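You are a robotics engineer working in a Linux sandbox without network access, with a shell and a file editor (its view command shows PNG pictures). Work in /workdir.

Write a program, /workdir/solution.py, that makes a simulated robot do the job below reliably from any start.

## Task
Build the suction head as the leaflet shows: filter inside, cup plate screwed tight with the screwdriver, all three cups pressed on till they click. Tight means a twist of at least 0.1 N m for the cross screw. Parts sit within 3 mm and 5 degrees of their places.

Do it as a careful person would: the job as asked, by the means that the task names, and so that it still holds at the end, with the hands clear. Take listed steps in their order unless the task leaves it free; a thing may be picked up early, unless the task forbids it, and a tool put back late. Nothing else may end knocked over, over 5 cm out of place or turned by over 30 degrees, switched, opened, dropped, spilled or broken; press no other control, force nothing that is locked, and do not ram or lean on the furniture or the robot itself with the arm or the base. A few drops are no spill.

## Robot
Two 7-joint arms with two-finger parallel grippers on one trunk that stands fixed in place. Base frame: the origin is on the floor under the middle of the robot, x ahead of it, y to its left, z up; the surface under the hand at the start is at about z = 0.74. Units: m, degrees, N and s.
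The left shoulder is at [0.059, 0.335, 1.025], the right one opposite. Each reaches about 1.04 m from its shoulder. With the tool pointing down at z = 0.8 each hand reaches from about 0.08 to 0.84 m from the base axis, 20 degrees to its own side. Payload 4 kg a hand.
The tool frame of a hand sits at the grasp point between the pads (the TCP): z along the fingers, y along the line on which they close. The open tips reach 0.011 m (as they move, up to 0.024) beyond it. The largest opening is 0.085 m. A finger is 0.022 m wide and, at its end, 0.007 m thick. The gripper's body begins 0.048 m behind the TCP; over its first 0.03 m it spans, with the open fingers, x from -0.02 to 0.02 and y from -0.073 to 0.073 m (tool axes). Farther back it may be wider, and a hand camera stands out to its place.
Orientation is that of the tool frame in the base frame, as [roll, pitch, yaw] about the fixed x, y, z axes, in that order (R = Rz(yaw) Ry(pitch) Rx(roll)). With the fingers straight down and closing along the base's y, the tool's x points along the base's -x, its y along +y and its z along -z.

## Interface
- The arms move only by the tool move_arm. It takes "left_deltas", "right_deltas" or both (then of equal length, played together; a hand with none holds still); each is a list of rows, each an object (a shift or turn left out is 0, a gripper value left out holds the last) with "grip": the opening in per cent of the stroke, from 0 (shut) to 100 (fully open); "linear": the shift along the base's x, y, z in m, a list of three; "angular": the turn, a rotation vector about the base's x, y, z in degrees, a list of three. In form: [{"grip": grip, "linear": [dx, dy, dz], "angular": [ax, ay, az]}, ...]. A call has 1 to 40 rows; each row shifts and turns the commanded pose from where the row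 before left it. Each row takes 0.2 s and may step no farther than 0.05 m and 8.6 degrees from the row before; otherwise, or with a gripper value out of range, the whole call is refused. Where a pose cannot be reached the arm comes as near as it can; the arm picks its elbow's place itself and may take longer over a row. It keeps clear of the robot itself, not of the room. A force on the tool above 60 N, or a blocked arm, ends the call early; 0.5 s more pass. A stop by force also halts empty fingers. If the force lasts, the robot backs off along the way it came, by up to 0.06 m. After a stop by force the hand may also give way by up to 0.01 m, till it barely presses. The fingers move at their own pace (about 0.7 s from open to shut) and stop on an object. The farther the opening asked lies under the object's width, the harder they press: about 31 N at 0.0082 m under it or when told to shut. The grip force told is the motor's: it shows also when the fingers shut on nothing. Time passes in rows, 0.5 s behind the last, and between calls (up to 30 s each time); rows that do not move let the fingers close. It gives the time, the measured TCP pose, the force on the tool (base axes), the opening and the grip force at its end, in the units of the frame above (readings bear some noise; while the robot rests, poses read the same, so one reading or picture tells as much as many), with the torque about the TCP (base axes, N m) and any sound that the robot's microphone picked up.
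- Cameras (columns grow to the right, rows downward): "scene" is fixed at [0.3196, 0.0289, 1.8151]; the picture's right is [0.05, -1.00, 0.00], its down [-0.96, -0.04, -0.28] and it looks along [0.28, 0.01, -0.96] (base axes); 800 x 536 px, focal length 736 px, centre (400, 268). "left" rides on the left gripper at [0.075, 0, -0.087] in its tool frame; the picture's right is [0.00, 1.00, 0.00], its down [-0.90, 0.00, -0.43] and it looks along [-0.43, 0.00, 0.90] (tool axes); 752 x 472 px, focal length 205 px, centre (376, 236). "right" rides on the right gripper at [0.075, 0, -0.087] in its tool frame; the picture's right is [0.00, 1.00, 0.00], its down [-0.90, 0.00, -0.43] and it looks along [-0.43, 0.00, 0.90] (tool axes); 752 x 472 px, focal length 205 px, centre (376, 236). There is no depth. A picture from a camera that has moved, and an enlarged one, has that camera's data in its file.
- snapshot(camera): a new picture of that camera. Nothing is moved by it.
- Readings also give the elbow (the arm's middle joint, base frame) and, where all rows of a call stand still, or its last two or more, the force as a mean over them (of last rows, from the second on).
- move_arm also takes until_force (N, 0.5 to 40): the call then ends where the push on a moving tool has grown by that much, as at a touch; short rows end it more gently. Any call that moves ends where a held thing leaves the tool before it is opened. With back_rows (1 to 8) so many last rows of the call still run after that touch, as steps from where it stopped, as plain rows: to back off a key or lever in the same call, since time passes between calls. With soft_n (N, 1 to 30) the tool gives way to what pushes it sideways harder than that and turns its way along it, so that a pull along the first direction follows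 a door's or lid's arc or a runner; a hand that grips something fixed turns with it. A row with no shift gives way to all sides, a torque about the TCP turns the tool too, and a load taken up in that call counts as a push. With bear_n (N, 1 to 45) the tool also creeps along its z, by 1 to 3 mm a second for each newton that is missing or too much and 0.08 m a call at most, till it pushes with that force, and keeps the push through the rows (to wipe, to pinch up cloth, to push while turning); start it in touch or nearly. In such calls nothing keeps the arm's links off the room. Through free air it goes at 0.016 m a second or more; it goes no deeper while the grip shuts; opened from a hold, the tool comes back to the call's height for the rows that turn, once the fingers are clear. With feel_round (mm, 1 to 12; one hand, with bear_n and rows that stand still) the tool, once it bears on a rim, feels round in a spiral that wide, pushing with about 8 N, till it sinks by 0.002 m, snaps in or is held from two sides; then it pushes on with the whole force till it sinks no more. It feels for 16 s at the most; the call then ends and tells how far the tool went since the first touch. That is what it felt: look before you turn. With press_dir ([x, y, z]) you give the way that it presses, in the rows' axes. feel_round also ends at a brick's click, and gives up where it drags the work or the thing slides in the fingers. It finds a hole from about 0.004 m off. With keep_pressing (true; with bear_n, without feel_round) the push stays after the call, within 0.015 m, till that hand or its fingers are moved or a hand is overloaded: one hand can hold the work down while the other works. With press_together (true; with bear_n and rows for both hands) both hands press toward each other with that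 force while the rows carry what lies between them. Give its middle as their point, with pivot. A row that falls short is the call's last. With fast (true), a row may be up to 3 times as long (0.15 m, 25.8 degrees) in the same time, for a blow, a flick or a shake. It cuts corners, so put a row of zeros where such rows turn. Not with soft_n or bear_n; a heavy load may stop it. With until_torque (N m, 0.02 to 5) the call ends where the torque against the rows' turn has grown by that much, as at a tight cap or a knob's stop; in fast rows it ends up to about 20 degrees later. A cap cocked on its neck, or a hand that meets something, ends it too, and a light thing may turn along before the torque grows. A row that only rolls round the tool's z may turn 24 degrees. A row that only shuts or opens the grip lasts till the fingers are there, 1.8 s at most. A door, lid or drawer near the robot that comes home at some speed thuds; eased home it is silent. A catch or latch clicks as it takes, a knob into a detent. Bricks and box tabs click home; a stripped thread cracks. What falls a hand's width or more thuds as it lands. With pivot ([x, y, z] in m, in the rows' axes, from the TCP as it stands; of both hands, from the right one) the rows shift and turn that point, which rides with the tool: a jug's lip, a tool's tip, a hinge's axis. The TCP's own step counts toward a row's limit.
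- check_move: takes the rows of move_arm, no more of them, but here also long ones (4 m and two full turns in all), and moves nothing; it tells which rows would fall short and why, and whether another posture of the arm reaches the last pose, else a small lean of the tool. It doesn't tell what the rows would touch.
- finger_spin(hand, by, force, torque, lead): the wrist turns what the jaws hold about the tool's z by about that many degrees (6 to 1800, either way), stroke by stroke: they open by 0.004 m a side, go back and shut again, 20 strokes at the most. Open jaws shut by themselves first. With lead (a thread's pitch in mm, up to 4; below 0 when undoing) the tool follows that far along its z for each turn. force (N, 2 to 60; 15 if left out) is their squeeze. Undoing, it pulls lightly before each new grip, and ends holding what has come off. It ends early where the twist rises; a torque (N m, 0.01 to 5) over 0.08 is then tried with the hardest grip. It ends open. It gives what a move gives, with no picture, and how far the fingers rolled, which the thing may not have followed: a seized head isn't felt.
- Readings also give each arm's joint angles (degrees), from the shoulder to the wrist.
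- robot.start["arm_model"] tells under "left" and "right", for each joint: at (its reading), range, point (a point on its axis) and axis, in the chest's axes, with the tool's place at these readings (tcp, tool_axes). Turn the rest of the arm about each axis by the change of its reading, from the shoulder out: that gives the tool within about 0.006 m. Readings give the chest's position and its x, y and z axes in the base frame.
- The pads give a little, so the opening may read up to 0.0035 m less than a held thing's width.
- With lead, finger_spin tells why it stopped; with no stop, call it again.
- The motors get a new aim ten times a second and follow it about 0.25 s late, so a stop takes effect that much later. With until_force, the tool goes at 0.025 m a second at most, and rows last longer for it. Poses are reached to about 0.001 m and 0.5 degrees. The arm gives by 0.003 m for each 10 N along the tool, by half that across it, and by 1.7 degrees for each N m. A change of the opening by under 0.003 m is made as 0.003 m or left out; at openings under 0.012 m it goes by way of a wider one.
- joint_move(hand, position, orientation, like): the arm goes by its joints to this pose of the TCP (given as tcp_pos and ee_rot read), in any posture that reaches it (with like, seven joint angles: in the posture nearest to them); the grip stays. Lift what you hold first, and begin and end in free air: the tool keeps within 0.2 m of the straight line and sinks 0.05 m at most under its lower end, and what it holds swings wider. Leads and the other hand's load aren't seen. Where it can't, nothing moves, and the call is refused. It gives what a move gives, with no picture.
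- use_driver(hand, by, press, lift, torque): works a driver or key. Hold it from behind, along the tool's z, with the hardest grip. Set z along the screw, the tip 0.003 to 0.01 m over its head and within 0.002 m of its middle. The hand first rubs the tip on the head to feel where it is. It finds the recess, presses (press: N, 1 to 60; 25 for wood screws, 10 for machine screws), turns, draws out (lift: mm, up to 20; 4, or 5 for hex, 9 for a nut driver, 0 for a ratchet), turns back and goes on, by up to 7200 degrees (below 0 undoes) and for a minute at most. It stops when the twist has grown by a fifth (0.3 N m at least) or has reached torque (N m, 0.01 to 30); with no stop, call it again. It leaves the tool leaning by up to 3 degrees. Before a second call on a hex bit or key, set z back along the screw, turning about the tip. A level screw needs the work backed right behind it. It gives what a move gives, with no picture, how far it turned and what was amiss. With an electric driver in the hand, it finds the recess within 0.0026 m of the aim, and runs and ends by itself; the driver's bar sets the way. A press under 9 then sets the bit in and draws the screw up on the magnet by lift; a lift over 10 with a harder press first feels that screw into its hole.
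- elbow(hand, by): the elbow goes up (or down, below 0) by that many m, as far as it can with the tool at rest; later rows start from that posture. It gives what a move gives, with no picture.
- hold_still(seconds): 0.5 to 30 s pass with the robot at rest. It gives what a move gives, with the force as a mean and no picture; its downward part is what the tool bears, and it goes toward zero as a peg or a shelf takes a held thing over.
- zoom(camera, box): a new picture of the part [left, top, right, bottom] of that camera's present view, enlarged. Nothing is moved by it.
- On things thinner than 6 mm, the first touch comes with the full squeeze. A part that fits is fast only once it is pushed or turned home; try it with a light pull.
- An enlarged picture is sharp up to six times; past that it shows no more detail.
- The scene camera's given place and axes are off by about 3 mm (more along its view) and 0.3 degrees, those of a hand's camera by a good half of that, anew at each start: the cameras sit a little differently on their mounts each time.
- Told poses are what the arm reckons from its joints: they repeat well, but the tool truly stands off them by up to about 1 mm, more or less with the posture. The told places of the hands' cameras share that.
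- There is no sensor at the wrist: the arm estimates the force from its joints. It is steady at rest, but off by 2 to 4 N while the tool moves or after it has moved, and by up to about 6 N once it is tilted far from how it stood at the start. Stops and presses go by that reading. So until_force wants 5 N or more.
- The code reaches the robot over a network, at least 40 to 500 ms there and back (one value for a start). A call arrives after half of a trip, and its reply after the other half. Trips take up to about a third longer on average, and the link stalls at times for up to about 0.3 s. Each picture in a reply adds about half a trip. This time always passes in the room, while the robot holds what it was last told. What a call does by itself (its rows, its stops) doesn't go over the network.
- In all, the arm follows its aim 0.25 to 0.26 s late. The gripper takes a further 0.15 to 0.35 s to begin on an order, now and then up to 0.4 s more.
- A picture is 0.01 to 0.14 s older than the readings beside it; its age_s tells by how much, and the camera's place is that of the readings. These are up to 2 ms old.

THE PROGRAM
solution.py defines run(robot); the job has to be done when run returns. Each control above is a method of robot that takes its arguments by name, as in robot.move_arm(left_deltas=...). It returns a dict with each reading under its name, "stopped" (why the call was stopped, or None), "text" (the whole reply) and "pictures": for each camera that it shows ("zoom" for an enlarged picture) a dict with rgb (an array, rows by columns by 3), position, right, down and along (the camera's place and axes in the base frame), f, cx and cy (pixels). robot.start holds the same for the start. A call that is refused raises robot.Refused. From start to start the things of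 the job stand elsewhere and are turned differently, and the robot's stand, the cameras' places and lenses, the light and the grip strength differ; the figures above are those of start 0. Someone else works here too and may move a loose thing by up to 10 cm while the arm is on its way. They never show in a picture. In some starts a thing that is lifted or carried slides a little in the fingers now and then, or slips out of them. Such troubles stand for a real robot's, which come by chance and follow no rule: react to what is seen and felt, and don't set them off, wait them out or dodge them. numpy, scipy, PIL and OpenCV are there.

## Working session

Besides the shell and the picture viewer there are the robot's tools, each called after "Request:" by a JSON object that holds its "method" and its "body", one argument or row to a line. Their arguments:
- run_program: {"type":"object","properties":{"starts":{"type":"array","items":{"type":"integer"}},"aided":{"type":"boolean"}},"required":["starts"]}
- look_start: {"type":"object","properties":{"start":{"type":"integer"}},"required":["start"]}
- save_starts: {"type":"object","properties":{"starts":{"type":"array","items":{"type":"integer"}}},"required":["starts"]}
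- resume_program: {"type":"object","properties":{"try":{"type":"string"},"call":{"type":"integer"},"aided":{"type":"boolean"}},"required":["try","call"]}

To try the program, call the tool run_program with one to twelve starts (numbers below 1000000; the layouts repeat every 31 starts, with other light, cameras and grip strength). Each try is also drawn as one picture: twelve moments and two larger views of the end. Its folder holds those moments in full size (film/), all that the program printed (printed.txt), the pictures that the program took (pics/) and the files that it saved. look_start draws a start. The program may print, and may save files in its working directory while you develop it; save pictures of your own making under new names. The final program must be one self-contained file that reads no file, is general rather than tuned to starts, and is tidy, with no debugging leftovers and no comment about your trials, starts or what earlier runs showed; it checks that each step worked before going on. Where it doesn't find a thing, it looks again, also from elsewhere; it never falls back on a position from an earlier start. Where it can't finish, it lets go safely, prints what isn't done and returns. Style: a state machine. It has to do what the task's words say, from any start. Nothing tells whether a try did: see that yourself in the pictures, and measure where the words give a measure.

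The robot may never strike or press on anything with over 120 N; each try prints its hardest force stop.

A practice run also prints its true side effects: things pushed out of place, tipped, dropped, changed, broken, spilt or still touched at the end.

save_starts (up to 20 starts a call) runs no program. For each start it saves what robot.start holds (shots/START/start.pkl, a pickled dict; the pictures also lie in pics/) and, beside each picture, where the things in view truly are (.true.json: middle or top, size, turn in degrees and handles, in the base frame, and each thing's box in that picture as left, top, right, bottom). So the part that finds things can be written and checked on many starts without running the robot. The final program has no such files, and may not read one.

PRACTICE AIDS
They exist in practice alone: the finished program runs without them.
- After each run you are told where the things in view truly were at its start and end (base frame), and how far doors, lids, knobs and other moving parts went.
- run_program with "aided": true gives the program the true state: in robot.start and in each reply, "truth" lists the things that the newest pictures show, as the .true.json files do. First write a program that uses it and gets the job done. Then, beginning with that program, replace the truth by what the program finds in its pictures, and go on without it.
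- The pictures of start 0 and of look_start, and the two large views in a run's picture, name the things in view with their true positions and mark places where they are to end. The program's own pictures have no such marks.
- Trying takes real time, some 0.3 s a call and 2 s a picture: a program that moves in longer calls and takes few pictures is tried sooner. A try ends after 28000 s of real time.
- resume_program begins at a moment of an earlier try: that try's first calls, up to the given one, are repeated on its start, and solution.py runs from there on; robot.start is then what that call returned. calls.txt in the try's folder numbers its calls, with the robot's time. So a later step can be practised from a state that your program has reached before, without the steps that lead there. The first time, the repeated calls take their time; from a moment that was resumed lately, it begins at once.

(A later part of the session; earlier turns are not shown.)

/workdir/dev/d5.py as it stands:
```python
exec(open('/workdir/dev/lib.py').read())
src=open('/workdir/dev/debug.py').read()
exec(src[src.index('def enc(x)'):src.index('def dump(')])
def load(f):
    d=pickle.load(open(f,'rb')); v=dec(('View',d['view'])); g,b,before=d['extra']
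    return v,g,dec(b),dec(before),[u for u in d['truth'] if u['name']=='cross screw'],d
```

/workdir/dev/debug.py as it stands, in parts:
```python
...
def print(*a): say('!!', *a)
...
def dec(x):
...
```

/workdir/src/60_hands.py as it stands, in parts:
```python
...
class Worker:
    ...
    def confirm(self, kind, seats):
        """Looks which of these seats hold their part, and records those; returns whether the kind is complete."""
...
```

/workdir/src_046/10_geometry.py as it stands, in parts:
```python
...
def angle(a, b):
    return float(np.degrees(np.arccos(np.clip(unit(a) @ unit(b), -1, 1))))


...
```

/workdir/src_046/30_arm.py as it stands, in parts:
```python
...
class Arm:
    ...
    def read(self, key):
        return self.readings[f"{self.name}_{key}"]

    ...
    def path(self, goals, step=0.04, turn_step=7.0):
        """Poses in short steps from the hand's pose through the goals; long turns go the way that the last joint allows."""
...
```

```bash
cd /workdir; grep -v check_move runs/047_start38/log.txt | awk -F'[][ ]' '$2>=660 && $2<=760' | cut -c1-220; echo; grep -v check_move runs/047_start73/log.txt | awk -F'[][ ]' '$2>=210 && $2<=380' | cut -c1-220;  awk '$1>=276 && $1<=297' runs/047_start73/moves.txt | cut -c1-260
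```

```text
[668 1303s]   closed 0.0276 off [0.9 0.  1.9] q [16.1, 68.1, -30.4, 45.4, 29.4, 72.2, 51.7]
[675 1318s]   load cup q0.64 at [0.5919 0.0908 0.8775] tilt 1 | off [ 0.9  1.8 -0.5] tilt 1 yaw 71.0 moved [-0.2 -0.9  0.4] [-0.3 -1.5  0.2] open 0.0396
[675 1318s]   fit in bring q0.67 moved [0.9 1.1 0. ] [0. 0. 0.] to [0.5925 0.0916 0.828 ]
[675 1318s]  set_in [0.5919 0.0909 0.868 ] yaw 124 lean 2@143 q [36.8, 60.2, -5.4, 34.7, 4.8, 85.3, -96.1]
[681 1327s]    poke True [ 0.3 -0.   7.2] [0.5, -0.3, 1.0]
[687 1334s]     ['heard: snap']
[688 1335s]    press 1 1.9 [3.6, 2.9, -0.7] [0.5949 0.093  0.8259]
[695 1343s]   fit in straighten q0.71 moved [-0.  -0.1  0.8] [-1.8  4.  -0. ] to [0.5925 0.0915 0.8288]
[708 1360s]   fit in straighten q0.73 moved [-0.  -0.1  0.8] [-1.4  3.2  0. ] to [0.5925 0.0915 0.8288]
[721 1377s]   fit in straighten q0.70 moved [ 0.1 -0.2  0.7] [-0.9  2.9 -0. ] to [0.5926 0.0914 0.8287]
[734 1394s]   fit in straighten q0.71 moved [ 0.1 -0.2  0.7] [-0.8  2.3 -0. ] to [0.5926 0.0915 0.8287]
[747 1411s]   fit in straighten q0.72 moved [ 0.1 -0.2  0.7] [-1.   2.7 -0. ] to [0.5926 0.0915 0.8287]
[756 1425s] !! A cup may not stand quite straight.
[756 1425s] STATE press_cup

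[215 311s]   see(hand) screw q0.56 at [0.7614 0.0968 0.7443] tilt 78 | off [-1.6 -1.2  0.3] tilt 78 yaw -57.0
[215 311s]  grasp screw left [0.7571 0.095  0.7655] yaw -140 lean 30@-140 open 0.023 cost 2.7
[231 338s]   closed 0.0228 off [ 0.5 -1.2  5.7] q [39.1, 69.0, 25.7, 50.1, 5.5, 52.9, -74.8]
[231 338s] !! stand_screw: the fingers did not close on the screw
[234 341s] STATE stand_screw
[238 348s]   fit in confirm q0.30 moved [ 3.3 -3.6  0. ] [0. 0. 0.] to [0.6029 0.1214 0.815 ]
[239 348s]   fit in confirm q0.73 moved [-0.9 -0.4  0. ] [0. 0. 0.] to [0.598  0.0546 0.815 ]
[243 353s]   see(scene) cup q0.77 at [0.7258 0.1337 0.758 ] tilt 0 | off [-0.2 -0.3  0. ] tilt 0 yaw 58.0
[245 353s]   see(scene) screw q0.33 at [0.5441 0.0365 0.757 ] tilt 0 | off [-55.9 -18.5 -67. ] tilt 0 yaw -100.0
[246 353s]   see(scene) screw q0.23 at [0.6655 0.0271 0.7443] tilt 78 | off [ 65.5 -27.9 -79.7] tilt 0 yaw -100.0
[247 353s]   see(scene) screw q0.27 at [0.5478 0.1462 0.7523] tilt 78 | off [-52.2  91.2 -71.7] tilt 0 yaw -100.0
[248 353s]   see(scene) screw q0.14 at [0.5803 0.1632 0.7443] tilt 78 | off [-19.7 108.2 -79.7] tilt 0 yaw -100.0
[250 353s]   see(scene) screw q0.47 at [0.7612 0.1013 0.7443] tilt 78 | off [0.2 0.3 0.3] tilt 78 yaw 154.0
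[263 378s]   !! lean cup q0.75 at [0.7251 0.1338 0.758 ] tilt 0 | off [-0.9 -0.2  0. ] tilt 0 yaw 58.0 cpu 11
[276 413s]   !! lean screw q0.62 at [0.76   0.1011 0.7443] tilt 78 | off [-1.   0.1  0.3] tilt 78 yaw 154.0 cpu 5
[276 413s] !! RAKE screw q0.62 at [0.76   0.1011 0.7443] tilt 78 | off [-1.   0.1  0.3] tilt 78 yaw 154.0 ('right', '[0.7611 0.1025 0.778 ] yaw -120 lean 30@-120', -120.00000000000001) cpu 3
[295 460s] !! RAKED from [ 0.161  0.011 -0.071] to [([0.001, -0.035, 0.009], 0), ([0.161, 0.01, -0.071], 78)]
[300 468s]   see(scene) screw q0.33 at [0.5441 0.0365 0.757 ] tilt 0 | off [-55.9 -18.5 -67. ] tilt 0 yaw -100.0
[301 468s]   see(scene) screw q0.24 at [0.6648 0.026  0.7443] tilt 78 | off [ 64.8 -29.  -79.7] tilt 0 yaw -100.0
[302 468s]   see(scene) screw q0.26 at [0.5443 0.1446 0.7523] tilt 78 | off [-55.7  89.6 -71.7] tilt 0 yaw -100.0
[303 468s]   see(scene) screw q0.16 at [0.586  0.1559 0.749 ] tilt 0 | off [-14.  100.9 -75. ] tilt 0 yaw -100.0
[305 468s]   see(scene) screw q0.47 at [0.7606 0.1004 0.7443] tilt 78 | off [0.6 0.4 0.3] tilt 78 yaw 154.0
[318 492s]   !! lean screw q0.61 at [0.759  0.1006 0.7443] tilt 78 | off [-1.   0.6  0.3] tilt 78 yaw 154.0 cpu 5
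[323 511s]   see(hand) screw q0.58 at [0.7586 0.1013 0.7443] tilt 78 | off [-1.4  1.3  0.3] tilt 78 yaw 154.0
[323 511s]  grasp screw left [0.7583 0.1016 0.7658] yaw 129 lean 10@129 open 0.026 cost 11.4
[338 535s]   closed 0.0196 off [-0.1 -0.   0.1] q [2.1, 78.0, -57.6, 38.7, 53.8, 70.8, 17.7]
[348 558s]  put down [0.4338 0.0336 0.8152] yaw 47 lean 2@-16
[353 562s]   see(scene) screw q0.57 at [0.4329 0.036  0.7443] tilt 78 | off [-1.1 -0.   0.3] tilt 78 yaw 72.0
[358 570s]   see(hand) screw q0.53 at [0.4321 0.0365 0.7443] tilt 78 | off [-1.9  0.5  0.3] tilt 78 yaw 72.0
[358 570s]  grasp screw left [0.4465 0.0283 0.7658] yaw 150 lean 10@-30 open 0.018 cost 2.6
[368 587s]   closed 0.0108 off [0.1 0.1 1.1] q [13.0, 59.8, -45.8, 84.3, 40.4, 64.2, -38.3]
[372 592s]    stop: stopped in row 6 (left hand): the held thing left the tool; the commanded pose is now the measured one
[372 592s] !! stand_screw: the screw slipped out of the left hand
[378 600s] !! LANDED [([0.001, -0.035, 0.009], 0), ([-0.11, -0.088, -0.071], 78)]
[378 600s] STATE stand_screw
277 move_arm right 1 {} [{'grip': 0.0}] [0.2802, -0.5506, 0.9504] [-179.8, 0.2, 90.2] F [1.0, 2.5, 1.3] w 0.0 20.0 [-98.0, 17.9, -65.4, 116.3, 19.7, 57.7, 113.0] 
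280 move_arm left 27 {} [] [0.2808, 0.5502, 0.9508] [-179.9, -0.1, -90.1] F [-0.4, -1.6, 3.7] w 0.0853 0.1 [-105.3, 32.4, -86.4, 116.2, 35.6, 66.1, 93.5] 
282 move_arm right 20 {} [] [0.7415, 0.0698, 0.8434] [-179.8, -29.7, 60.1] F [-0.4, 2.4, 1.5] w 0.0 19.9 [11.8, 65.8, -35.6, 49.1, 19.2, 45.9, 28.6] 
284 move_arm right 4 {} [] [0.7463, 0.0775, 0.8292] [179.9, -30.1, 59.8] F [-0.9, 1.5, 0.4] w 0.0 20.2 [12.7, 67.3, -35.0, 48.3, 19.5, 44.4, 28.2] 
286 move_arm right 3 {} [] [0.7465, 0.076, 0.8297] [179.9, -30.2, 60.3] F [-0.8, 2.2, 1.3] w 0.0 19.6 [12.4, 67.5, -35.3, 48.0, 19.4, 44.7, 28.9] 
288 move_arm right 3 {} [] [0.7458, 0.0764, 0.8301] [-179.8, -29.7, 60.1] F [-0.3, 1.9, 1.6] w 0.0 19.9 [12.7, 67.6, -35.3, 47.3, 19.3, 45.7, 28.9] 
289 move_arm right 18 {'until_force': 10} [] [0.7597, 0.1029, 0.7781] [-180.0, -30.0, 59.9] F [-0.3, 3.3, 0.3] w 0.0 19.9 [16.4, 74.7, -34.1, 39.6, 19.5, 44.9, 29.6] 
290 move_arm right 21 {'until_force': 5} [] [0.7617, 0.103, 0.7767] [179.8, -30.3, 59.9] F [0.0, 2.8, 0.5] w 0.0 20.3 [16.3, 74.9, -34.0, 39.7, 19.5, 44.3, 29.7] stopped in row 11 (right hand): the force on the tool changed by as mu
291 move_arm right 16 {'bear_n': 7, 'press_dir': [0, 0, -1]} [] [0.7413, 0.0701, 0.7669] [180.0, -30.5, 59.9] F [0.9, 4.3, 5.8] w 0.0 20.5 [11.5, 71.1, -33.9, 52.6, 19.7, 36.7, 29.5] 
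292 move_arm right 5 {} [] [0.7406, 0.0685, 0.7821] [179.9, -30.0, 59.9] F [-0.1, 2.6, 1.3] w 0.0 19.8 [11.7, 69.7, -33.8, 52.4, 19.5, 38.5, 29.1] 
293 move_arm right 3 {} [] [0.7405, 0.0698, 0.7862] [-180.0, -30.7, 59.9] F [-1.7, 1.3, 2.4] w 0.0 20.1 [11.3, 69.3, -34.2, 53.0, 19.2, 37.9, 29.3] 
297 move_arm right 33 {} [] [0.2803, -0.5501, 0.9501] [-179.9, 0.1, 90.1] F [1.7, 3.2, 1.6] w 0.0 20.5 [-97.6, 17.6, -64.6, 116.4, 19.0, 57.4, 113.6] 
```

```bash
cd /workdir; cat > dev/fin.py <<'EOF'
import sys,glob,pickle,os,re
for run in sorted(glob.glob('/workdir/runs/'+sys.argv[1])):
    fs=sorted(glob.glob(run+'/dbg/*confirm.pkl'),key=lambda f:int(os.path.basename(f).split('_')[0]))
    seen={}
    for f in fs[-3:]:
        for u in pickle.load(open(f,'rb'))['truth']:
            seen[u['name'],round(u['centre'][0],2),round(u['centre'][1],2)]=u
    print(os.path.basename(run),[(u['name'].split()[-1][:5],round(u['centre'][2],3),u['tilt']) for k,u in sorted(seen.items()) if u['centre'][2]>0.79 and 'leaf' not in u['name']])
    log=open(run+'/log.txt').read()
    print('    straighten', [tuple(map(float,m)) for m in re.findall(r'fit in straighten q\S+ moved \[.*?\] \[\s*(\S+)\s+(\S+)',log)])
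    print('    tight', re.findall(r'twist 24 2.0 (\w+)',log))
EOF
python3 dev/fin.py '047*'; grep -v check_move runs/047_start167/log.txt | awk -F'[][ ]' '$2>=1100 && $2<=1353' | cut -c1-200
```

```text
047_start167 [('screw', 0.818, 0), ('screw', 0.818, 0), ('plate', 0.83, 0), ('cup', 0.846, 0), ('cup', 0.846, 1), ('cup', 0.846, 0)]
    straighten [(0.7, 0.9), (-0.4, 0.5), (-1.3, 0.7)]
    tight ['True', 'True']
047_start168 [('filte', 0.81, 0), ('screw', 0.818, 0), ('screw', 0.818, 0), ('plate', 0.83, 0), ('cup', 0.846, 0), ('cup', 0.846, 0), ('cup', 0.846, 1)]
    straighten [(-0.2, 2.5), (-0.3, 1.9), (0.1, 0.3), (-0.0, 1.5)]
    tight ['True', 'True']
047_start38 [('filte', 0.81, 0), ('screw', 0.818, 0), ('screw', 0.818, 0), ('plate', 0.83, 0), ('cup', 0.846, 2), ('cup', 0.846, 2), ('cup', 0.846, 1)]
    straighten [(-1.8, 4.0), (-1.4, 3.2), (-0.9, 2.9), (-0.8, 2.3), (-1.0, 2.7), (-0.3, 2.2), (-1.4, 0.9)]
    tight ['True', 'True']
047_start40 [('filte', 0.81, 0), ('screw', 0.818, 0), ('screw', 0.818, 0), ('plate', 0.83, 0), ('cup', 0.846, 3), ('cup', 0.846, 1), ('cup', 0.846, 0)]
    straighten [(0.2, -0.9), (-0.4, -2.0), (0.3, 0.9)]
    tight ['True', 'True']
047_start41 [('filte', 0.81, 0), ('screw', 0.818, 0), ('screw', 0.818, 0), ('plate', 0.83, 0), ('cup', 0.846, 1), ('cup', 0.846, 1), ('cup', 0.846, 1)]
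    straighten [(-0.4, 1.5), (-0.4, 0.0), (-0.5, 0.3)]
    tight ['True', 'False', 'True']
047_start43 [('filte', 0.81, 0), ('screw', 0.818, 0), ('screw', 0.818, 0), ('plate', 0.83, 0), ('cup', 0.846, 1), ('cup', 0.846, 1), ('cup', 0.846, 0)]
    straighten [(-3.2, 0.8), (-3.0, 0.7), (-2.3, 0.5), (-1.7, 0.7), (-0.1, 0.9), (-0.5, 0.4)]
    tight ['True', 'True']
047_start44 [('filte', 0.81, 0), ('screw', 0.818, 0), ('screw', 0.818, 0), ('plate', 0.83, 0), ('cup', 0.847, 1), ('cup', 0.847, 2), ('cup', 0.846, 1)]
    straighten [(0.1, 0.1), (-0.8, 3.6), (-1.1, 1.7), (-0.7, 2.9), (-0.9, 3.1), (-0.9, 0.5)]
    tight ['True', 'True']
047_start47 [('filte', 0.81, 0), ('screw', 0.818, 0), ('screw', 0.818, 0), ('plate', 0.83, 0), ('cup', 0.846, 0), ('cup', 0.846, 1), ('cup', 0.846, 0)]
    straighten [(-0.4, 0.5), (-0.6, 1.4), (-0.4, 0.5)]
    tight ['True', 'True']
047_start67 [('filte', 0.81, 0), ('screw', 0.818, 0), ('screw', 0.818, 0), ('plate', 0.83, 0), ('cup', 0.847, 1), ('cup', 0.846, 1), ('cup', 0.846, 1)]
    straighten [(-4.7, -0.3), (-4.0, -0.6), (-2.8, -1.5), (-2.4, -0.3), (-1.3, 0.2), (-1.1, -0.1), (-0.3, -0.1)]
    tight ['True', 'True']
047_start73 [('filte', 0.81, 0), ('screw', 0.818, 0), ('screw', 0.818, 0), ('plate', 0.83, 0), ('cup', 0.846, 1), ('cup', 0.846, 1), ('cup', 0.846, 2)]
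    straighten [(0.6, -0.8), (-0.3, 0.1), (0.8, -1.8)]
    tight ['True', 'True']
047_start74 [('filte', 0.81, 0), ('screw', 0.818, 0), ('screw', 0.818, 0), ('plate', 0.83, 0), ('cup', 0.846, 1), ('cup', 0.846, 3), ('cup', 0.846, 1)]
    straighten [(-1.8, 0.9), (0.3, 2.0), (-0.3, 2.1)]
    tight ['False', 'True', 'False', 'True']
047_start75 [('filte', 0.81, 0), ('screw', 0.818, 0), ('screw', 0.818, 0), ('plate', 0.83, 0), ('cup', 0.846, 1), ('cup', 0.846, 2), ('cup', 0.846, 1)]
    straighten [(0.1, 0.9), (-0.3, 1.8), (-0.5, 2.4), (-0.2, 0.4)]
    tight ['True', 'True']
[1101 2355s]    twist 270 3.0 False [-0.1  0.5 -9.1] [0.0, -0.6, 9.8] j7 130.8
[1111 2380s]   fit in <lambda> q0.73 moved [-0.1  0.1 -0. ] [-0.   0.1  6.2] to [0.6    0.09   0.8551]
[1111 2380s]   bit [  1.8  -0.2 155.9] q None lean 0 [28.9, 40.8, 12.5, 53.9, -8.8, 85.7, -114.4]
[1114 2390s]    touch [-0.4  0.2 -8.2]
[1116 2401s]    stop: stopped in row 9 (left hand): the torque grew by the amount asked; the commanded pose is now the measured one
[1116 2401s]    twist 270 3.0 True [-0.3  0.8 -9.1] [0.4, -0.3, -1.1] j7 -13.9
[1117 2402s]    stop: stopped in row 3 (left hand): the torque grew by the amount asked; the commanded pose is now the measured one
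[1117 2402s]    twist 24 2.0 True [-0.2  1.  -9.1] [0.6, -0.5, 0.0] j7 -12.6
[1119 2406s] STATE return_driver
[1126 2422s]   fit in <lambda> q0.55 moved [-0.  -0.4  0.3] [-1.1  0.6 -0.6] to [0.4205 0.0168 0.8824]
[1145 2468s]  put down [ 0.4109 -0.0744  0.8162] yaw -57 lean 0@97
[1149 2472s]   see(scene) screwdriver q0.47 at [ 0.3998 -0.0566  0.7548] tilt 87
[1149 2472s] STATE press_cup
[1151 2472s]   see(scene) screwdriver q0.47 at [ 0.3998 -0.0566  0.7548] tilt 87
[1156 2484s]   see(hand) cup q0.61 at [0.4282 0.1174 0.758 ] tilt 0 | off [-0.8 -0.6  0. ] tilt 0 yaw 65.0
[1160 2489s]   see(hand) cup q0.64 at [0.4281 0.1174 0.758 ] tilt 0 | off [-0.9 -0.6  0. ] tilt 0 yaw 65.0
[1160 2489s]  grasp cup right [0.4281 0.1174 0.7791] yaw -60 lean 0@-180 open 0.055 cost -3.0
[1173 2513s]   closed 0.0261 off [-0.1  0.7  2.1] q [36.2, 55.6, -28.6, 75.8, 29.0, 55.3, 49.4]
[1180 2530s]   load cup q0.59 at [0.5392 0.0931 0.8744] tilt 2 | off [-2.8  2.1 -0.6] tilt 3 yaw -86.0 moved [-3.  -1.1  2.9] [ 1.2 -1.8  0.5] open 0.0261
[1180 2530s]   fit in bring q0.60 moved [-2.   1.5  0. ] [0. 0. 0.] to [0.5398 0.0922 0.828 ]
[1180 2530s]  set_in [0.5417 0.0901 0.87  ] yaw 149 lean 2@104 q [43.1, 52.8, 5.3, 50.2, -4.1, 77.6, -70.0]
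[1186 2542s]    poke True [-0.6 -0.4  3.2] [-0.3, -0.4, 0.9]
[1190 2548s]     ['heard: snap']
[1191 2549s]    press 1 1.7 [-2.1, -0.1, 1.7] [0.5395 0.0918 0.8257]
[1198 2559s]   fit in straighten q0.64 moved [ 0.3 -0.   0.8] [0.7 0.9 0. ] to [0.5401 0.0922 0.8288]
[1198 2559s] STATE press_cup
[1205 2576s]   fit in confirm q0.71 moved [-0.5 -0.5  0. ] [0. 0. 0.] to [0.5413 0.0902 0.828 ]
[1210 2587s]   see(scene) screwdriver q0.47 at [ 0.3999 -0.0567  0.7548] tilt 87
[1215 2603s]   see(hand) cup q0.71 at [ 0.7489 -0.0046  0.758 ] tilt 0 | off [-0.1  1.4  0. ] tilt 0 yaw -155.0
[1219 2609s]   see(hand) cup q0.66 at [ 0.7487 -0.0049  0.758 ] tilt 0 | off [-0.3  1.1  0. ] tilt 0 yaw -155.0
[1219 2609s]  grasp cup left [ 0.7467 -0.0029  0.7786] yaw 135 lean 20@135 open 0.055 cost 0.3
[1232 2632s]   closed 0.0248 off [1.1 0.1 2.8] q [17.6, 65.5, -14.5, 50.3, 7.7, 46.3, 19.3]
[1239 2650s]   load cup q0.78 at [0.6283 0.1397 0.8792] tilt 1 | off [ 0.3 -0.3  3.2] tilt 0 yaw 116.0 moved [ 1.3 -0.1 -0.1] [-0.1  1.   0.1] open 0.0248
[1239 2650s]   fit in bring q0.00 moved [0. 0. 0.] [0. 0. 0.] to [0.6292 0.1402 0.828 ]
[1239 2650s]  set_in [0.6315 0.1425 0.8666] yaw 44 lean 19@45 q [-2.5, 61.0, -39.4, 45.7, 15.4, 88.9, 112.6]
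[1245 2661s]    poke True [-0.6 -0.6  9.7] [-0.3, -2.0, 3.4]
[1249 2667s]     ['heard: snap']
[1250 2668s]    press 1 5.9 [-0.2, -5.1, 4.5] [0.6288 0.1399 0.8299]
[1257 2678s]   fit in straighten q0.77 moved [0.2 0.2 1. ] [-0.4  0.5 -0. ] to [0.6293 0.1404 0.829 ]
[1257 2678s] STATE press_cup
[1261 2687s]   fit in confirm q0.73 moved [-0.4 -0.6  0. ] [0. 0. 0.] to [0.5414 0.0901 0.828 ]
[1262 2687s]   fit in confirm q0.75 moved [-0.4  0.2  0. ] [0. 0. 0.] to [0.6288 0.1403 0.828 ]
[1267 2697s]   see(scene) screwdriver q0.47 at [ 0.3998 -0.0566  0.7548] tilt 87
[1269 2697s]   see(scene) screwdriver q0.47 at [ 0.3998 -0.0565  0.7548] tilt 87
[1271 2697s]   see(scene) screwdriver q0.47 at [ 0.3998 -0.0566  0.7548] tilt 87
[1273 2697s]   see(scene) screwdriver q0.47 at [ 0.3999 -0.0567  0.7548] tilt 87
[1273 2697s] !! press_cup: there is no way to take the cup
[1273 2697s] STATE press_cup
[1278 2715s]   fit in confirm q0.72 moved [-0.4 -0.6  0. ] [0. 0. 0.] to [0.5414 0.0901 0.828 ]
[1279 2715s]   fit in confirm q0.75 moved [-0.3  0.2  0. ] [0. 0. 0.] to [0.6288 0.1404 0.828 ]
[1284 2726s]   see(scene) cup q0.70 at [ 0.5674 -0.1708  0.758 ] tilt 0 | off [ 0.4  0.2 -0. ] tilt 0 yaw 101.0
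[1285 2726s]   see(scene) screwdriver q0.47 at [ 0.3998 -0.0566  0.7548] tilt 87
[1298 2754s]   !! lean cup q0.53 at [ 0.5669 -0.17    0.758 ] tilt 0 | off [-0.1  1.   0. ] tilt 0 yaw 101.0 cpu 10
[1303 2770s]   see(hand) cup q0.68 at [ 0.5679 -0.1714  0.758 ] tilt 0 | off [ 0.9 -0.4  0. ] tilt 0 yaw 101.0
[1303 2770s]  grasp cup right [ 0.5679 -0.1714  0.7791] yaw -30 lean 0@-180 open 0.055 cost -2.4
[1316 2794s]   closed 0.0261 off [0.2 0.6 1.8] q [-12.5, 63.0, -58.6, 86.1, 57.1, 64.0, 91.8]
[1322 2806s]   load cup q0.62 at [0.6261 0.0401 0.8792] tilt 2 | off [-1.9 -0.9  0.2] tilt 0 yaw 16.0 moved [ 0.1 -1.5 -0.7] [-0.3 -1.7  0.3] open 0.0396
[1322 2806s]   fit in bring q0.64 moved [-1.1 -0.9  0. ] [0. 0. 0.] to [0.6273 0.0388 0.828 ]
[1322 2806s]  set_in [0.6286 0.0383 0.8668] yaw -115 lean 2@-113 q [22.7, 64.2, -42.9, 34.8, 37.5, 88.4, 19.1]
[1328 2817s]    poke True [0.  0.3 7.9] [-1.0, -1.1, 1.9]
[1333 2825s]     ['heard: snap']
[1334 2827s]    press 2 4.4 [0.3, 1.4, 0.6] [0.628  0.04   0.8284]
[1341 2836s]   fit in straighten q0.66 moved [0.2 0.1 1. ] [-1.3  0.7  0. ] to [0.6274 0.0389 0.829 ]
[1341 2836s] STATE press_cup
[1348 2853s]   fit in confirm q0.73 moved [-0.2 -0.5  0. ] [0. 0. 0.] to [0.5415 0.0902 0.828 ]
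[1349 2853s]   fit in confirm q0.72 moved [-0.1  0.4  0. ] [0. 0. 0.] to [0.6291 0.1406 0.828 ]
[1350 2853s]   fit in confirm q0.67 moved [1.1 0.3 0. ] [0. 0. 0.] to [0.6295 0.0401 0.828 ]
[1353 2864s] !! The suction head is built.
[1353 2864s] cpu 191
```

```bash
cd /workdir; cat > /tmp/s.py <<'EOF'
exec(open('/workdir/dev/d5.py').read())
d=pickle.load(open('/workdir/runs/047_start167/states/1257_press_cup.pkl','rb'))
b=dec(d['job']['bench'])
for t in b.loose: print(t.kind.name,t.middle,angle(t.axis,Z),t.quality)
print(b.misses)
EOF
python3 /tmp/s.py; grep "cup q" runs/047_start167/log.txt | grep -e "-0.17" | cut -c1-200;  grep -v check_move runs/047_start167/log.txt | awk -F'[][ ]' '$2>=290 && $2<=345' | cut -c1-200
```

```text
cup [ 0.5682 -0.1726  0.7568] 63.748697241024715 0.6963729477275418
screwdriver [ 0.3999 -0.0567  0.7548] 86.7 0.46637338343238566
[]
[59 91s]   see(scene) cup q0.70 at [ 0.5682 -0.1726  0.7568] tilt 64 | off [ 1.2 -1.6 -1.2] tilt 0 yaw 101.0
[1284 2726s]   see(scene) cup q0.70 at [ 0.5674 -0.1708  0.758 ] tilt 0 | off [ 0.4  0.2 -0. ] tilt 0 yaw 101.0
[1298 2754s]   !! lean cup q0.53 at [ 0.5669 -0.17    0.758 ] tilt 0 | off [-0.1  1.   0. ] tilt 0 yaw 101.0 cpu 10
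[1303 2770s]   see(hand) cup q0.68 at [ 0.5679 -0.1714  0.758 ] tilt 0 | off [ 0.9 -0.4  0. ] tilt 0 yaw 101.0
[293 535s]   see(hand) plate q0.75 at [0.5847 0.0893 0.83  ] tilt 0 yaw -87.6 | off [-0.3  1.3  0. ] tilt 0 yaw -87.0
[293 535s]  grasp plate left [0.5992 0.0899 0.8487] yaw 165 lean 0@-180 open 0.058 cost -3.0
[306 560s]   closed 0.0419 off [ 0.1 -0.4 -0.3] q [21.4, 48.4, -4.7, 69.7, 3.7, 62.1, -11.1]
[312 567s]   load plate q0.63 at [0.5865 0.0904 0.8667] tilt 1 yaw -90.5 | off [0.5 0.4 1.7] tilt 0 yaw -90.0 moved [ 0.8 -0.2 -2. ] [0.2 0.8 0.2] open 0.0419
[312 567s]  set_in [0.5996 0.0902 0.8469] yaw 162 lean 1@11 q [21.0, 46.2, -5.5, 67.0, 4.0, 66.9, -8.4]
[318 579s]    poke True [0.4 0.9 1.4] [0.5, -1.0, 1.6]
[322 586s] STATE seat_plate
[326 590s]   fit in confirm q0.83 moved [0.3 0.2 0. ] [0. 0. 0.] to [0.6001 0.0904 0.815 ]
[326 590s] STATE stand_screw
[330 595s]   fit in confirm q0.31 moved [ 4.4 -2.8  0. ] [0. 0. 0.] to [0.6044 0.1224 0.815 ]
[331 595s]   fit in confirm q0.31 moved [4.6 3.4 0. ] [0. 0. 0.] to [0.6041 0.0586 0.815 ]
[336 606s]   see(scene) screwdriver q0.47 at [ 0.4007 -0.0578  0.7548] tilt 87
[336 606s] !! RAKE screw q0.39 at [ 0.6984 -0.0442  0.7443] tilt 78 | off [210.4 -12.2  -4.7] tilt 180 yaw -128.0 None cpu 2
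[341 621s]   see(hand) screw q0.17 at [ 0.6927 -0.0439  0.7443] tilt 78 | off [204.7 -11.9  -4.7] tilt 180 yaw -128.0
[341 621s] !! stand_screw: the screw is not where it was
[344 627s] STATE stand_screw
```

```bash
cd /workdir; grep -v check_move runs/047_start167/log.txt | awk -F'[][ ]' '$2>=170 && $2<=295' | cut -c1-200; grep -v check_move runs/047_start167/log.txt | awk -F'[][ ]' '$2>=344 && $2<=800' | grep -v "see(scene) screw q0.[012]" | cut -c1-200
```

```text
[172 297s]   closed 0.0106 off [ 0.  -0.4  1.4] q [21.9, 67.0, -18.9, 47.0, 18.9, 68.3, 65.3]
[176 305s]    stop: stopped in row 18 (right hand): the held thing left the tool; the commanded pose is now the measured one
[176 305s]  put down [0.5395 0.0339 0.8346] yaw -148 lean 0@-103
[176 305s] !! clear_round_housing: the screw slipped out of the right hand
[182 315s] !! LANDED [([-0.112, -0.122, -0.066], 180)]
[182 315s] STATE clear_round_housing
[184 315s]   see(scene) screwdriver q0.46 at [ 0.4007 -0.0577  0.7548] tilt 87
[186 315s]   see(scene) screw q0.55 at [ 0.4862 -0.0315  0.7443] tilt 78 | off [-1.8  0.5 -4.7] tilt 180 yaw -128.0
[199 343s]   !! lean screw q0.47 at [ 0.4867 -0.0313  0.749 ] tilt 180 | off [-1.3  0.7  0. ] tilt 180 yaw -128.0 cpu 6
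[207 368s]   see(hand) cup q0.63 at [0.7006 0.0732 0.758 ] tilt 0 | off [-0.4  1.2  0. ] tilt 0 yaw 134.0
[211 373s]   see(hand) cup q0.65 at [0.7007 0.0732 0.758 ] tilt 0 | off [-0.3  1.2  0. ] tilt 0 yaw 134.0
[211 373s]  grasp cup left [0.7007 0.0732 0.7791] yaw 135 lean 0@-180 open 0.055 cost -1.4
[224 397s]   closed 0.0251 off [0.4 0.1 1.9] q [15.1, 69.9, -23.9, 38.5, 23.0, 74.4, 14.6]
[233 422s]  put down [0.4292 0.1193 0.8257] yaw 65 lean 0@-178
[233 422s] STATE clear_round_housing
[238 430s]   see(scene) cup q0.70 at [0.4293 0.1157 0.7568] tilt 76 | off [ 0.3 -2.3 -1.2] tilt 0 yaw 65.0
[239 430s]   see(scene) screwdriver q0.46 at [ 0.4006 -0.0577  0.7548] tilt 87
[239 430s] STATE seat_plate
[241 430s]   see(scene) screwdriver q0.47 at [ 0.4007 -0.0578  0.7548] tilt 87
[247 447s]   see(hand) plate q0.77 at [0.6743 0.4037 0.755 ] tilt 0 yaw -58.2 | off [-0.7  1.7  0. ] tilt 0 yaw -58.0
[247 447s]  grasp plate left [0.6866 0.4113 0.7737] yaw 165 lean 0@-180 open 0.058 cost -3.0
[260 471s]   closed 0.0419 off [-0.4  0.4 -0. ] q [-10.4, 59.3, -6.2, 61.0, 5.7, 60.0, 19.2]
[267 487s]   load plate q0.63 at [0.5862 0.0899 0.8656] tilt 0 yaw -90.2 | off [0.2 0.9 1.6] tilt 0 yaw -90.0 moved [ 0.7 -0.1 -0.8] [-0.4  0.1 -0.2] open 0.0419
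[267 487s]  set_in [0.599  0.0908 0.8478] yaw 133 lean 0@96 q [17.1, 47.0, -13.5, 66.8, 10.2, 67.5, 16.7]
[273 498s]    poke True [ 0.2 -0.8  2.2] [0.5, -2.4, -0.2]
[277 505s] STATE seat_plate
[281 510s]   fit in confirm q0.35 moved [-1.3 -0.3  0. ] [0. 0. 0.] to [0.5984 0.0899 0.815 ]
[286 520s]   see(scene) plate q0.53 at [0.5854 0.0877 0.83  ] tilt 0 yaw -87.2 | off [ 0.4 -0.3  0. ] tilt 0 yaw -87.0
[287 520s]   see(scene) screwdriver q0.46 at [ 0.4007 -0.0577  0.7548] tilt 87
[293 535s]   see(hand) plate q0.75 at [0.5847 0.0893 0.83  ] tilt 0 yaw -87.6 | off [-0.3  1.3  0. ] tilt 0 yaw -87.0
[293 535s]  grasp plate left [0.5992 0.0899 0.8487] yaw 165 lean 0@-180 open 0.058 cost -3.0
[344 627s] STATE stand_screw
[351 642s]   fit in confirm q0.30 moved [ 3.9 -2.7  0. ] [0. 0. 0.] to [0.604  0.1225 0.815 ]
[352 642s]   fit in confirm q0.31 moved [4.2 3.5 0. ] [0. 0. 0.] to [0.6036 0.0587 0.815 ]
[357 653s]   see(scene) screwdriver q0.47 at [ 0.4007 -0.0579  0.7548] tilt 87
[359 653s]   see(scene) screw q0.51 at [ 0.4862 -0.0323  0.7443] tilt 78 | off [-1.8 -0.3 -4.7] tilt 180 yaw -128.0
[360 653s]   see(scene) screw q0.36 at [0.5664 0.0526 0.8273] tilt 78 | off [78.4 84.6 78.3] tilt 180 yaw -128.0
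[363 653s]   see(scene) screw q0.37 at [ 0.5865 -0.0727  0.7443] tilt 78 | off [ 98.5 -40.7  -4.7] tilt 180 yaw -128.0
[364 653s]   see(scene) screw q0.30 at [0.5412 0.0386 0.7523] tilt 78 | off [53.2 70.6  3.3] tilt 180 yaw -128.0
[365 653s]   see(scene) screw q0.34 at [ 0.6174 -0.1895  0.7563] tilt 78 | off [-11.6  95.5  12.3] tilt 78 yaw -104.0
[371 653s]   see(scene) screw q0.33 at [0.6536 0.1391 0.7523] tilt 78 | off [165.6 171.1   3.3] tilt 180 yaw -128.0
[386 687s]   !! lean screw q0.15 at [ 0.5846 -0.0782  0.7479] tilt 45 | off [ 96.6 -46.2  -1.1] tilt 180 yaw -128.0 cpu 6
[402 724s]   !! lean screw q0.11 at [0.5575 0.0471 0.8327] tilt 140 | off [69.5 79.1 83.7] tilt 180 yaw -128.0 cpu 5
[418 766s]   !! lean screw q0.15 at [ 0.6187 -0.1962  0.749 ] tilt 0 | off [ 130.7 -164.2   -0. ] tilt 180 yaw -128.0 cpu 5
[434 799s]   !! lean screw q0.33 at [0.6515 0.1429 0.757 ] tilt 180 | off [163.5 174.9   8. ] tilt 180 yaw -128.0 cpu 5
[440 809s]   see(hand) screw q0.20 at [0.5451 0.1457 0.7523] tilt 78 | off [ 57.1 177.7   3.3] tilt 180 yaw -128.0
[441 809s]   see(hand) screw q0.05 at [0.1831 0.1045 0.7443] tilt 78 | off [-304.9  136.5   -4.7] tilt 180 yaw -128.0
[444 809s]   see(hand) screw q0.05 at [0.1918 0.1489 0.7443] tilt 78 | off [-296.2  180.9   -4.7] tilt 180 yaw -128.0
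[445 809s]   see(hand) screw q0.09 at [0.6549 0.1404 0.7443] tilt 78 | off [166.9 172.4  -4.7] tilt 180 yaw -128.0
[446 809s]   see(hand) screw q0.12 at [0.666  0.0934 0.7523] tilt 78 | off [178.  125.4   3.3] tilt 180 yaw -128.0
[448 809s]   see(hand) screw q0.04 at [0.1769 0.117  0.749 ] tilt 180 | off [-311.1  149.     0. ] tilt 180 yaw -128.0
[449 809s]   see(hand) screw q0.09 at [0.655  0.1404 0.7443] tilt 78 | off [167.  172.4  -4.7] tilt 180 yaw -128.0
[458 840s]   see(hand) screw q0.09 at [ 0.5981 -0.1557  0.761 ] tilt 0 | off [ 110.1 -123.7   12. ] tilt 180 yaw -128.0
[459 840s]   see(hand) screw q0.15 at [0.5464 0.0354 0.7523] tilt 78 | off [58.4 67.4  3.3] tilt 180 yaw -128.0
[461 840s]   see(hand) screw q0.19 at [0.5439 0.0389 0.7523] tilt 78 | off [55.9 70.9  3.3] tilt 180 yaw -128.0
[470 863s]   see(hand) screw q0.40 at [ 0.491  -0.0407  0.7443] tilt 78 | off [ 3.  -8.7 -4.7] tilt 180 yaw -128.0
[486 893s]   !! lean screw q0.51 at [ 0.4857 -0.0296  0.749 ] tilt 180 | off [-2.3  2.4  0. ] tilt 180 yaw -128.0 cpu 5
[492 906s]   see(hand) screw q0.08 at [0.7314 0.2064 0.7443] tilt 78 | off [243.4 238.4  -4.7] tilt 180 yaw -128.0
[493 906s]   see(hand) screw q0.15 at [0.5407 0.0378 0.757 ] tilt 0 | off [52.7 69.8  8. ] tilt 180 yaw -128.0
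[494 906s]   see(hand) screw q0.14 at [ 0.6339 -0.0377  0.7443] tilt 78 | off [145.9  -5.7  -4.7] tilt 180 yaw -128.0
[496 906s]   see(hand) screw q0.15 at [0.5411 0.0378 0.757 ] tilt 0 | off [53.1 69.8  8. ] tilt 180 yaw -128.0
[497 906s]   see(hand) screw q0.16 at [ 0.4571 -0.1429  0.7443] tilt 78 | off [ -30.9 -110.9   -4.7] tilt 180 yaw -128.0
[499 906s]   see(hand) screw q0.17 at [0.5409 0.0378 0.757 ] tilt 0 | off [52.9 69.8  8. ] tilt 180 yaw -128.0
[501 906s]   see(hand) screw q0.13 at [0.5425 0.031  0.7523] tilt 78 | off [54.5 63.   3.3] tilt 180 yaw -128.0
[510 933s]   see(hand) screw q0.46 at [ 0.4851 -0.0343  0.749 ] tilt 180 | off [-2.9 -2.3  0. ] tilt 180 yaw -128.0
[511 933s]   see(hand) screw q0.20 at [0.5803 0.1453 0.8273] tilt 78 | off [ 92.3 177.3  78.3] tilt 180 yaw -128.0
[512 933s]   see(hand) screw q0.00 at [0.5747 0.0075 0.7443] tilt 78 | off [86.7 39.5 -4.7] tilt 180 yaw -128.0
[514 933s]   see(hand) screw q0.14 at [ 0.6202 -0.046   0.7443] tilt 78 | off [132.2 -14.   -4.7] tilt 180 yaw -128.0
[515 933s]   see(hand) screw q0.15 at [ 0.6202 -0.0773  0.7443] tilt 78 | off [132.2 -45.3  -4.7] tilt 180 yaw -128.0
[517 933s]   see(hand) screw q0.16 at [ 0.5764 -0.0796  0.7443] tilt 78 | off [ 88.4 -47.6  -4.7] tilt 180 yaw -128.0
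[521 933s]   see(hand) screw q0.24 at [0.3943 0.1109 0.7443] tilt 78 | off [-93.7 142.9  -4.7] tilt 180 yaw -128.0
[522 933s]   see(hand) screw q0.19 at [ 0.4084 -0.0518  0.7443] tilt 78 | off [-79.6 -19.8  -4.7] tilt 180 yaw -128.0
[524 933s]   see(hand) screw q0.39 at [ 0.6288 -0.2869  0.7443] tilt 78 | off [-0.2 -1.9  0.3] tilt 78 yaw -104.0
[540 982s]   !! lean screw q0.58 at [ 0.6281 -0.2839  0.7443] tilt 78 | off [-0.9  1.1  0.3] tilt 78 yaw -104.0 cpu 5
[545 997s]   see(hand) screw q0.47 at [ 0.6262 -0.2847  0.7443] tilt 78 | off [-2.8  0.3  0.3] tilt 78 yaw -104.0
[545 997s]  grasp screw right [ 0.6388 -0.2789  0.765 ] yaw -155 lean 0@-180 open 0.018 cost 2.9
[560 1024s]   closed 0.0109 off [-0.   0.3  0.4] q [-6.0, 55.8, -21.3, 75.5, 22.0, 52.6, 4.2]
[567 1039s]   load screw q0.42 at [0.5989 0.0556 0.842 ] tilt 3 | off [-1.1 -0.4 -1. ] tilt 3 yaw -87.0 moved [ 0.1 -1.3 -0.1] [-0.8  0.7 -2.9] open 0.0109
[567 1039s]   fit in bring q0.00 moved [0. 0. 0.] [0. 0. 0.] to [0.5995 0.0552 0.817 ]
[567 1039s]  set_in [0.5968 0.0381 0.844 ] yaw -108 lean 77@-105 q [-29.9, 97.1, -77.0, 100.5, 26.4, 1.8, 73.7]
[573 1051s]    poke True [ 0.1  1.1 -1.4] [0.2, 1.1, 3.1]
[577 1058s] STATE stand_screw
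[584 1073s]   fit in confirm q0.30 moved [ 5.1 -2.   0. ] [0. 0. 0.] to [0.6052 0.1232 0.815 ]
[585 1073s]   fit in confirm q0.69 moved [-0.7  0.2  0. ] [0. 0. 0.] to [0.5988 0.0554 0.815 ]
[590 1085s]   see(scene) screwdriver q0.46 at [ 0.4006 -0.0577  0.7548] tilt 87
[595 1096s]   see(hand) screw q0.34 at [ 0.4894 -0.0312  0.749 ] tilt 180 | off [1.4 0.8 0. ] tilt 180 yaw -128.0
[595 1096s]  grasp screw right [ 0.4959 -0.0423  0.7683] yaw -60 lean 40@-60 open 0.018 cost 5.5
[608 1120s]   closed 0.005 off [1.  0.1 0.9] q [-18.9, 79.4, -67.7, 83.0, 32.8, 55.6, 81.4]
[618 1146s]  put down [0.366 0.202 0.819] yaw -30 lean 26@150
[622 1152s]   see(scene) screwdriver q0.46 at [ 0.4007 -0.0577  0.7548] tilt 87
[624 1152s]   see(scene) screw q0.51 at [0.3736 0.1959 0.7443] tilt 78 | off [ 0.6 -2.1  0.3] tilt 78 yaw -125.0
[630 1168s]   see(hand) screw q0.51 at [0.3726 0.1989 0.7443] tilt 78 | off [-0.4  0.9  0.3] tilt 78 yaw -125.0
[630 1168s]  grasp screw left [0.3867 0.1902 0.7658] yaw 148 lean 10@-32 open 0.018 cost 3.4
[645 1194s]   closed 0.0106 off [-0.7 -0.1  1. ] q [32.9, 39.4, 12.2, 113.9, -9.6, 38.0, 17.1]
[649 1202s]    stop: stopped in row 18 (left hand): the held thing left the tool; the commanded pose is now the measured one
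[649 1202s] !! stand_screw: the screw slipped out of the left hand
[656 1216s] !! LANDED [([0.0, -0.035, 0.009], 0), ([-0.071, 0.004, -0.071], 77)]
[656 1216s] STATE stand_screw
[661 1228s]   fit in confirm q0.29 moved [ 4. -3.  0.] [0. 0. 0.] to [0.6041 0.1222 0.815 ]
[662 1228s]   fit in confirm q0.69 moved [-0.6  0.2  0. ] [0. 0. 0.] to [0.5989 0.0554 0.815 ]
[667 1239s]   see(scene) screwdriver q0.46 at [ 0.4007 -0.0577  0.7548] tilt 87
[669 1239s]   see(scene) screw q0.52 at [0.5297 0.0923 0.7443] tilt 78 | off [ 0.7 -1.7  0.3] tilt 77 yaw -158.0
[683 1265s]   !! lean screw q0.66 at [0.5294 0.0948 0.7443] tilt 78 | off [0.4 0.8 0.3] tilt 77 yaw -158.0 cpu 5
[683 1265s] !! RAKE screw q0.66 at [0.5294 0.0948 0.7443] tilt 78 | off [0.4 0.8 0.3] tilt 77 yaw -158.0 ('right', '[0.5297 0.1005 0.777 ] yaw -15 lean 40@165', -165.00000000000003) cpu 3
[702 1320s] !! RAKED from [-0.07   0.005 -0.071] to [([0.0, -0.035, 0.009], 0), ([-0.086, -0.019, -0.071], 78)]
[706 1327s]   see(scene) screwdriver q0.46 at [ 0.4007 -0.0578  0.7548] tilt 87
[708 1327s]   see(scene) screw q0.57 at [0.5093 0.067  0.7443] tilt 78 | off [-4.7 -4.   0.3] tilt 78 yaw -87.0
[722 1354s]   !! lean screw q0.63 at [0.514  0.071  0.7443] tilt 78 | off [-0.   0.   0.3] tilt 78 yaw -87.0 cpu 5
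[727 1372s]   see(hand) screw q0.54 at [0.5152 0.0712 0.7443] tilt 78 | off [1.2 0.2 0.3] tilt 78 yaw -87.0
[727 1372s]  grasp screw left [0.4987 0.0696 0.7658] yaw 5 lean 10@-175 open 0.018 cost 7.3
[742 1398s]   closed 0.0106 off [ 0.1 -0.2  0.9] q [16.2, 47.7, -28.6, 101.1, 48.9, 37.3, 99.0]
[751 1419s]   load screw q0.49 at [0.6001 0.1253 0.8421] tilt 1 | off [ 0.1  1.3 -0.9] tilt 1 yaw 0.0 moved [ 0.2 -0.3  0.2] [-0.2  0.1 -0.5] open 0.0106
[751 1419s]   fit in bring q0.64 moved [-0.   1.7  0. ] [0. 0. 0.] to [0.6    0.1269 0.817 ]
[751 1419s]  set_in [0.5953 0.1437 0.8466] yaw 104 lean 68@105 q [-47.4, 81.4, -68.3, 99.2, -1.7, 24.7, 95.9]
[757 1430s]    poke False [-0.1 -0.  -3. ] [0.7, -5.6, 0.1]
[761 1437s] STATE stand_screw
[765 1444s]   fit in confirm q0.64 moved [-0.9  0.8  0. ] [0. 0. 0.] to [0.5992 0.126  0.815 ]
[766 1444s]   fit in confirm q0.70 moved [-0.6  0.   0. ] [0. 0. 0.] to [0.5989 0.0552 0.815 ]
[766 1444s] STATE take_driver
[771 1456s]   see(scene) screwdriver q0.46 at [ 0.4006 -0.0576  0.7548] tilt 87
[776 1465s]   see(hand) screwdriver q0.37 at [ 0.4013 -0.061   0.7548] tilt 87 | off [-0.7 -1.  -0.2] tilt 0 yaw -57.0
[776 1465s]  grasp screwdriver right [ 0.4101 -0.0744  0.7708] yaw -57 lean 0@-180 open 0.022 cost -1.2
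[788 1486s]   closed 0.0059 off [ 0.2  0.1 -0.1] q [20.1, 42.7, -23.8, 108.2, 28.8, 34.9, 61.1]
[798 1508s]   fit in <lambda> q0.59 moved [-1.1  2.5 -2.4] [-0.2 -0.2  0.2] to [0.4196 0.0204 0.881 ]
```

```bash
cd /workdir; awk '$1>=216 && $1<=232' runs/047_start73/moves.txt | cut -c1-230; cat runs/04[3-7]*/log.txt | grep -A1 "grasp screw" | grep closed | awk '{print}' | sed 's/.*closed//' | awk -F'[][]' '{split($2,a," "); print a[3]}' | sort -n | awk '{printf "%s ", $1}'; echo;  cat runs/04[3-7]*/log.txt | grep -c "grasp screw "
```

```text
216 move_arm left 3 {} [] [0.7568, 0.0951, 0.811] [-179.9, -29.9, 40.4] F [-1.6, -0.4, 3.8] w 0.0236 0.1 [38.8, 65.9, 25.6, 49.2, 5.8, 56.7, -73.1] 
218 move_arm left 3 {} [] [0.7567, 0.0951, 0.811] [179.9, -30.3, 40.0] F [-2.4, -1.3, 3.4] w 0.0236 0.0 [39.2, 65.6, 25.8, 50.3, 6.1, 55.5, -73.1] 
220 move_arm left 3 {} [] [0.7577, 0.0949, 0.8098] [-180.0, -29.9, 40.4] F [-3.2, -2.1, 2.2] w 0.0236 0.1 [38.8, 66.1, 25.5, 49.1, 5.7, 56.6, -73.1] 
221 move_arm left 14 {'until_force': 10} [] [0.7571, 0.0953, 0.7667] [-180.0, -29.9, 40.4] F [-1.6, 0.2, 1.5] w 0.0236 0.1 [39.0, 69.4, 25.7, 50.1, 5.5, 52.7, -74.8] 
222 move_arm left 7 {'until_force': 5} [] [0.7568, 0.0953, 0.7667] [-180.0, -29.9, 40.4] F [-1.6, 0.3, 1.2] w 0.0232 0.0 [39.0, 69.4, 25.6, 50.1, 5.5, 52.7, -74.8] stopped in row 7 (left hand): the force on the tool changed by as 
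223 move_arm left 3 {} [] [0.757, 0.0953, 0.7673] [-180.0, -29.9, 40.4] F [-1.2, -0.5, 0.2] w 0.0236 0.0 [39.0, 69.3, 25.6, 50.1, 5.5, 52.8, -74.8] 
225 move_arm left 3 {} [] [0.757, 0.0952, 0.7674] [-180.0, -29.9, 39.9] F [-1.8, -0.5, 0.5] w 0.0236 0.0 [39.0, 69.1, 25.5, 50.6, 5.6, 52.2, -74.4] 
227 move_arm left 3 {} [] [0.7567, 0.0945, 0.7678] [179.9, -30.4, 40.4] F [-1.5, -0.3, 0.9] w 0.0236 0.0 [39.4, 69.3, 26.0, 50.6, 5.7, 52.3, -75.3] 
229 move_arm left 3 {} [] [0.7568, 0.0947, 0.7679] [180.0, -29.9, 40.4] F [-0.8, -0.9, 1.4] w 0.0236 0.0 [39.0, 69.3, 25.6, 50.0, 5.5, 52.9, -74.8] 
230 move_arm left 1 {} [{'grip': 0.0}] [0.7578, 0.0937, 0.7712] [179.7, -30.0, 40.4] F [-0.6, -0.7, 5.2] w 0.0 14.7 [39.1, 69.1, 25.7, 50.0, 5.5, 52.9, -74.8] 
231 move_arm left 1 {} [{'grip': 27.05882352941176}] [0.7576, 0.0938, 0.7712] [179.8, -30.0, 40.4] F [-0.7, -0.4, 0.9] w 0.0228 0.1 [39.1, 69.0, 25.7, 50.1, 5.5, 52.9, -74.8] 
232 move_arm left 9 {} [] [0.7568, 0.0949, 0.818] [179.7, -30.0, 40.5] F [-1.1, 0.2, 2.2] w 0.0228 0.0 [39.0, 65.2, 25.7, 49.6, 5.8, 56.6, -73.0] 
-3.4 -2.6 -1.4 -1. -1. -0.9 -0.9 -0.8 -0.6 -0.4 -0.4 -0.3 -0.3 -0.3 -0.3 -0.2 -0.2 -0.1 -0.1 -0.1 -0.1 -0.1 -0.1 -0.1 -0.1 -0.1 -0.1 -0.1 -0. -0. -0. -0. -0. 0. 0. 0. 0. 0. 0. 0. 0.1 0.1 0.1 0.1 0.1 0.1 0.1 0.1 0.1 0.1 0.1 0.1 0.1 0.1 0.1 0.2 0.2 0.2 0.2 0.2 0.2 0.2 0.2 0.2 0.2 0.2 0.2 0.3 0.3 0.3 0.3 0.3 0.3 0.3 0.3 0.4 0.4 0.4 0.4 0.4 0.4 0.4 0.4 0.4 0.4 0.4 0.5 0.5 0.5 0.6 0.6 0.6 0.6 0.6 0.6 0.6 0.6 0.6 0.7 0.7 0.7 0.7 0.7 0.7 0.7 0.7 0.8 0.8 0.8 0.8 0.8 0.8 0.8 0.8 0.8 0.8 0.8 0.8 0.8 0.8 0.9 0.9 0.9 0.9 0.9 0.9 0.9 0.9 0.9 0.9 0.9 0.9 0.9 1. 1. 1. 1. 1. 1. 1. 1. 1. 1. 1.1 1.1 1.1 1.1 1.1 1.1 1.1 1.2 1.2 1.2 1.2 1.3 1.3 1.3 1.3 1.3 1.3 1.3 1.3 1.4 1.4 1.4 1.4 1.4 1.4 1.4 1.4 1.4 1.5 1.5 1.5 1.5 1.5 1.6 1.6 1.6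 1.6 1.6 1.7 1.7 1.7 1.7 1.8 1.8 1.8 1.8 1.9 1.9 2. 2. 2.2 2.3 2.3 2.4 2.4 2.5 2.5 2.6 2.6 2.7 2.9 3. 3.1 3.4 3.6 3.6 3.6 3.9 4. 5.2 5.7 
196
```

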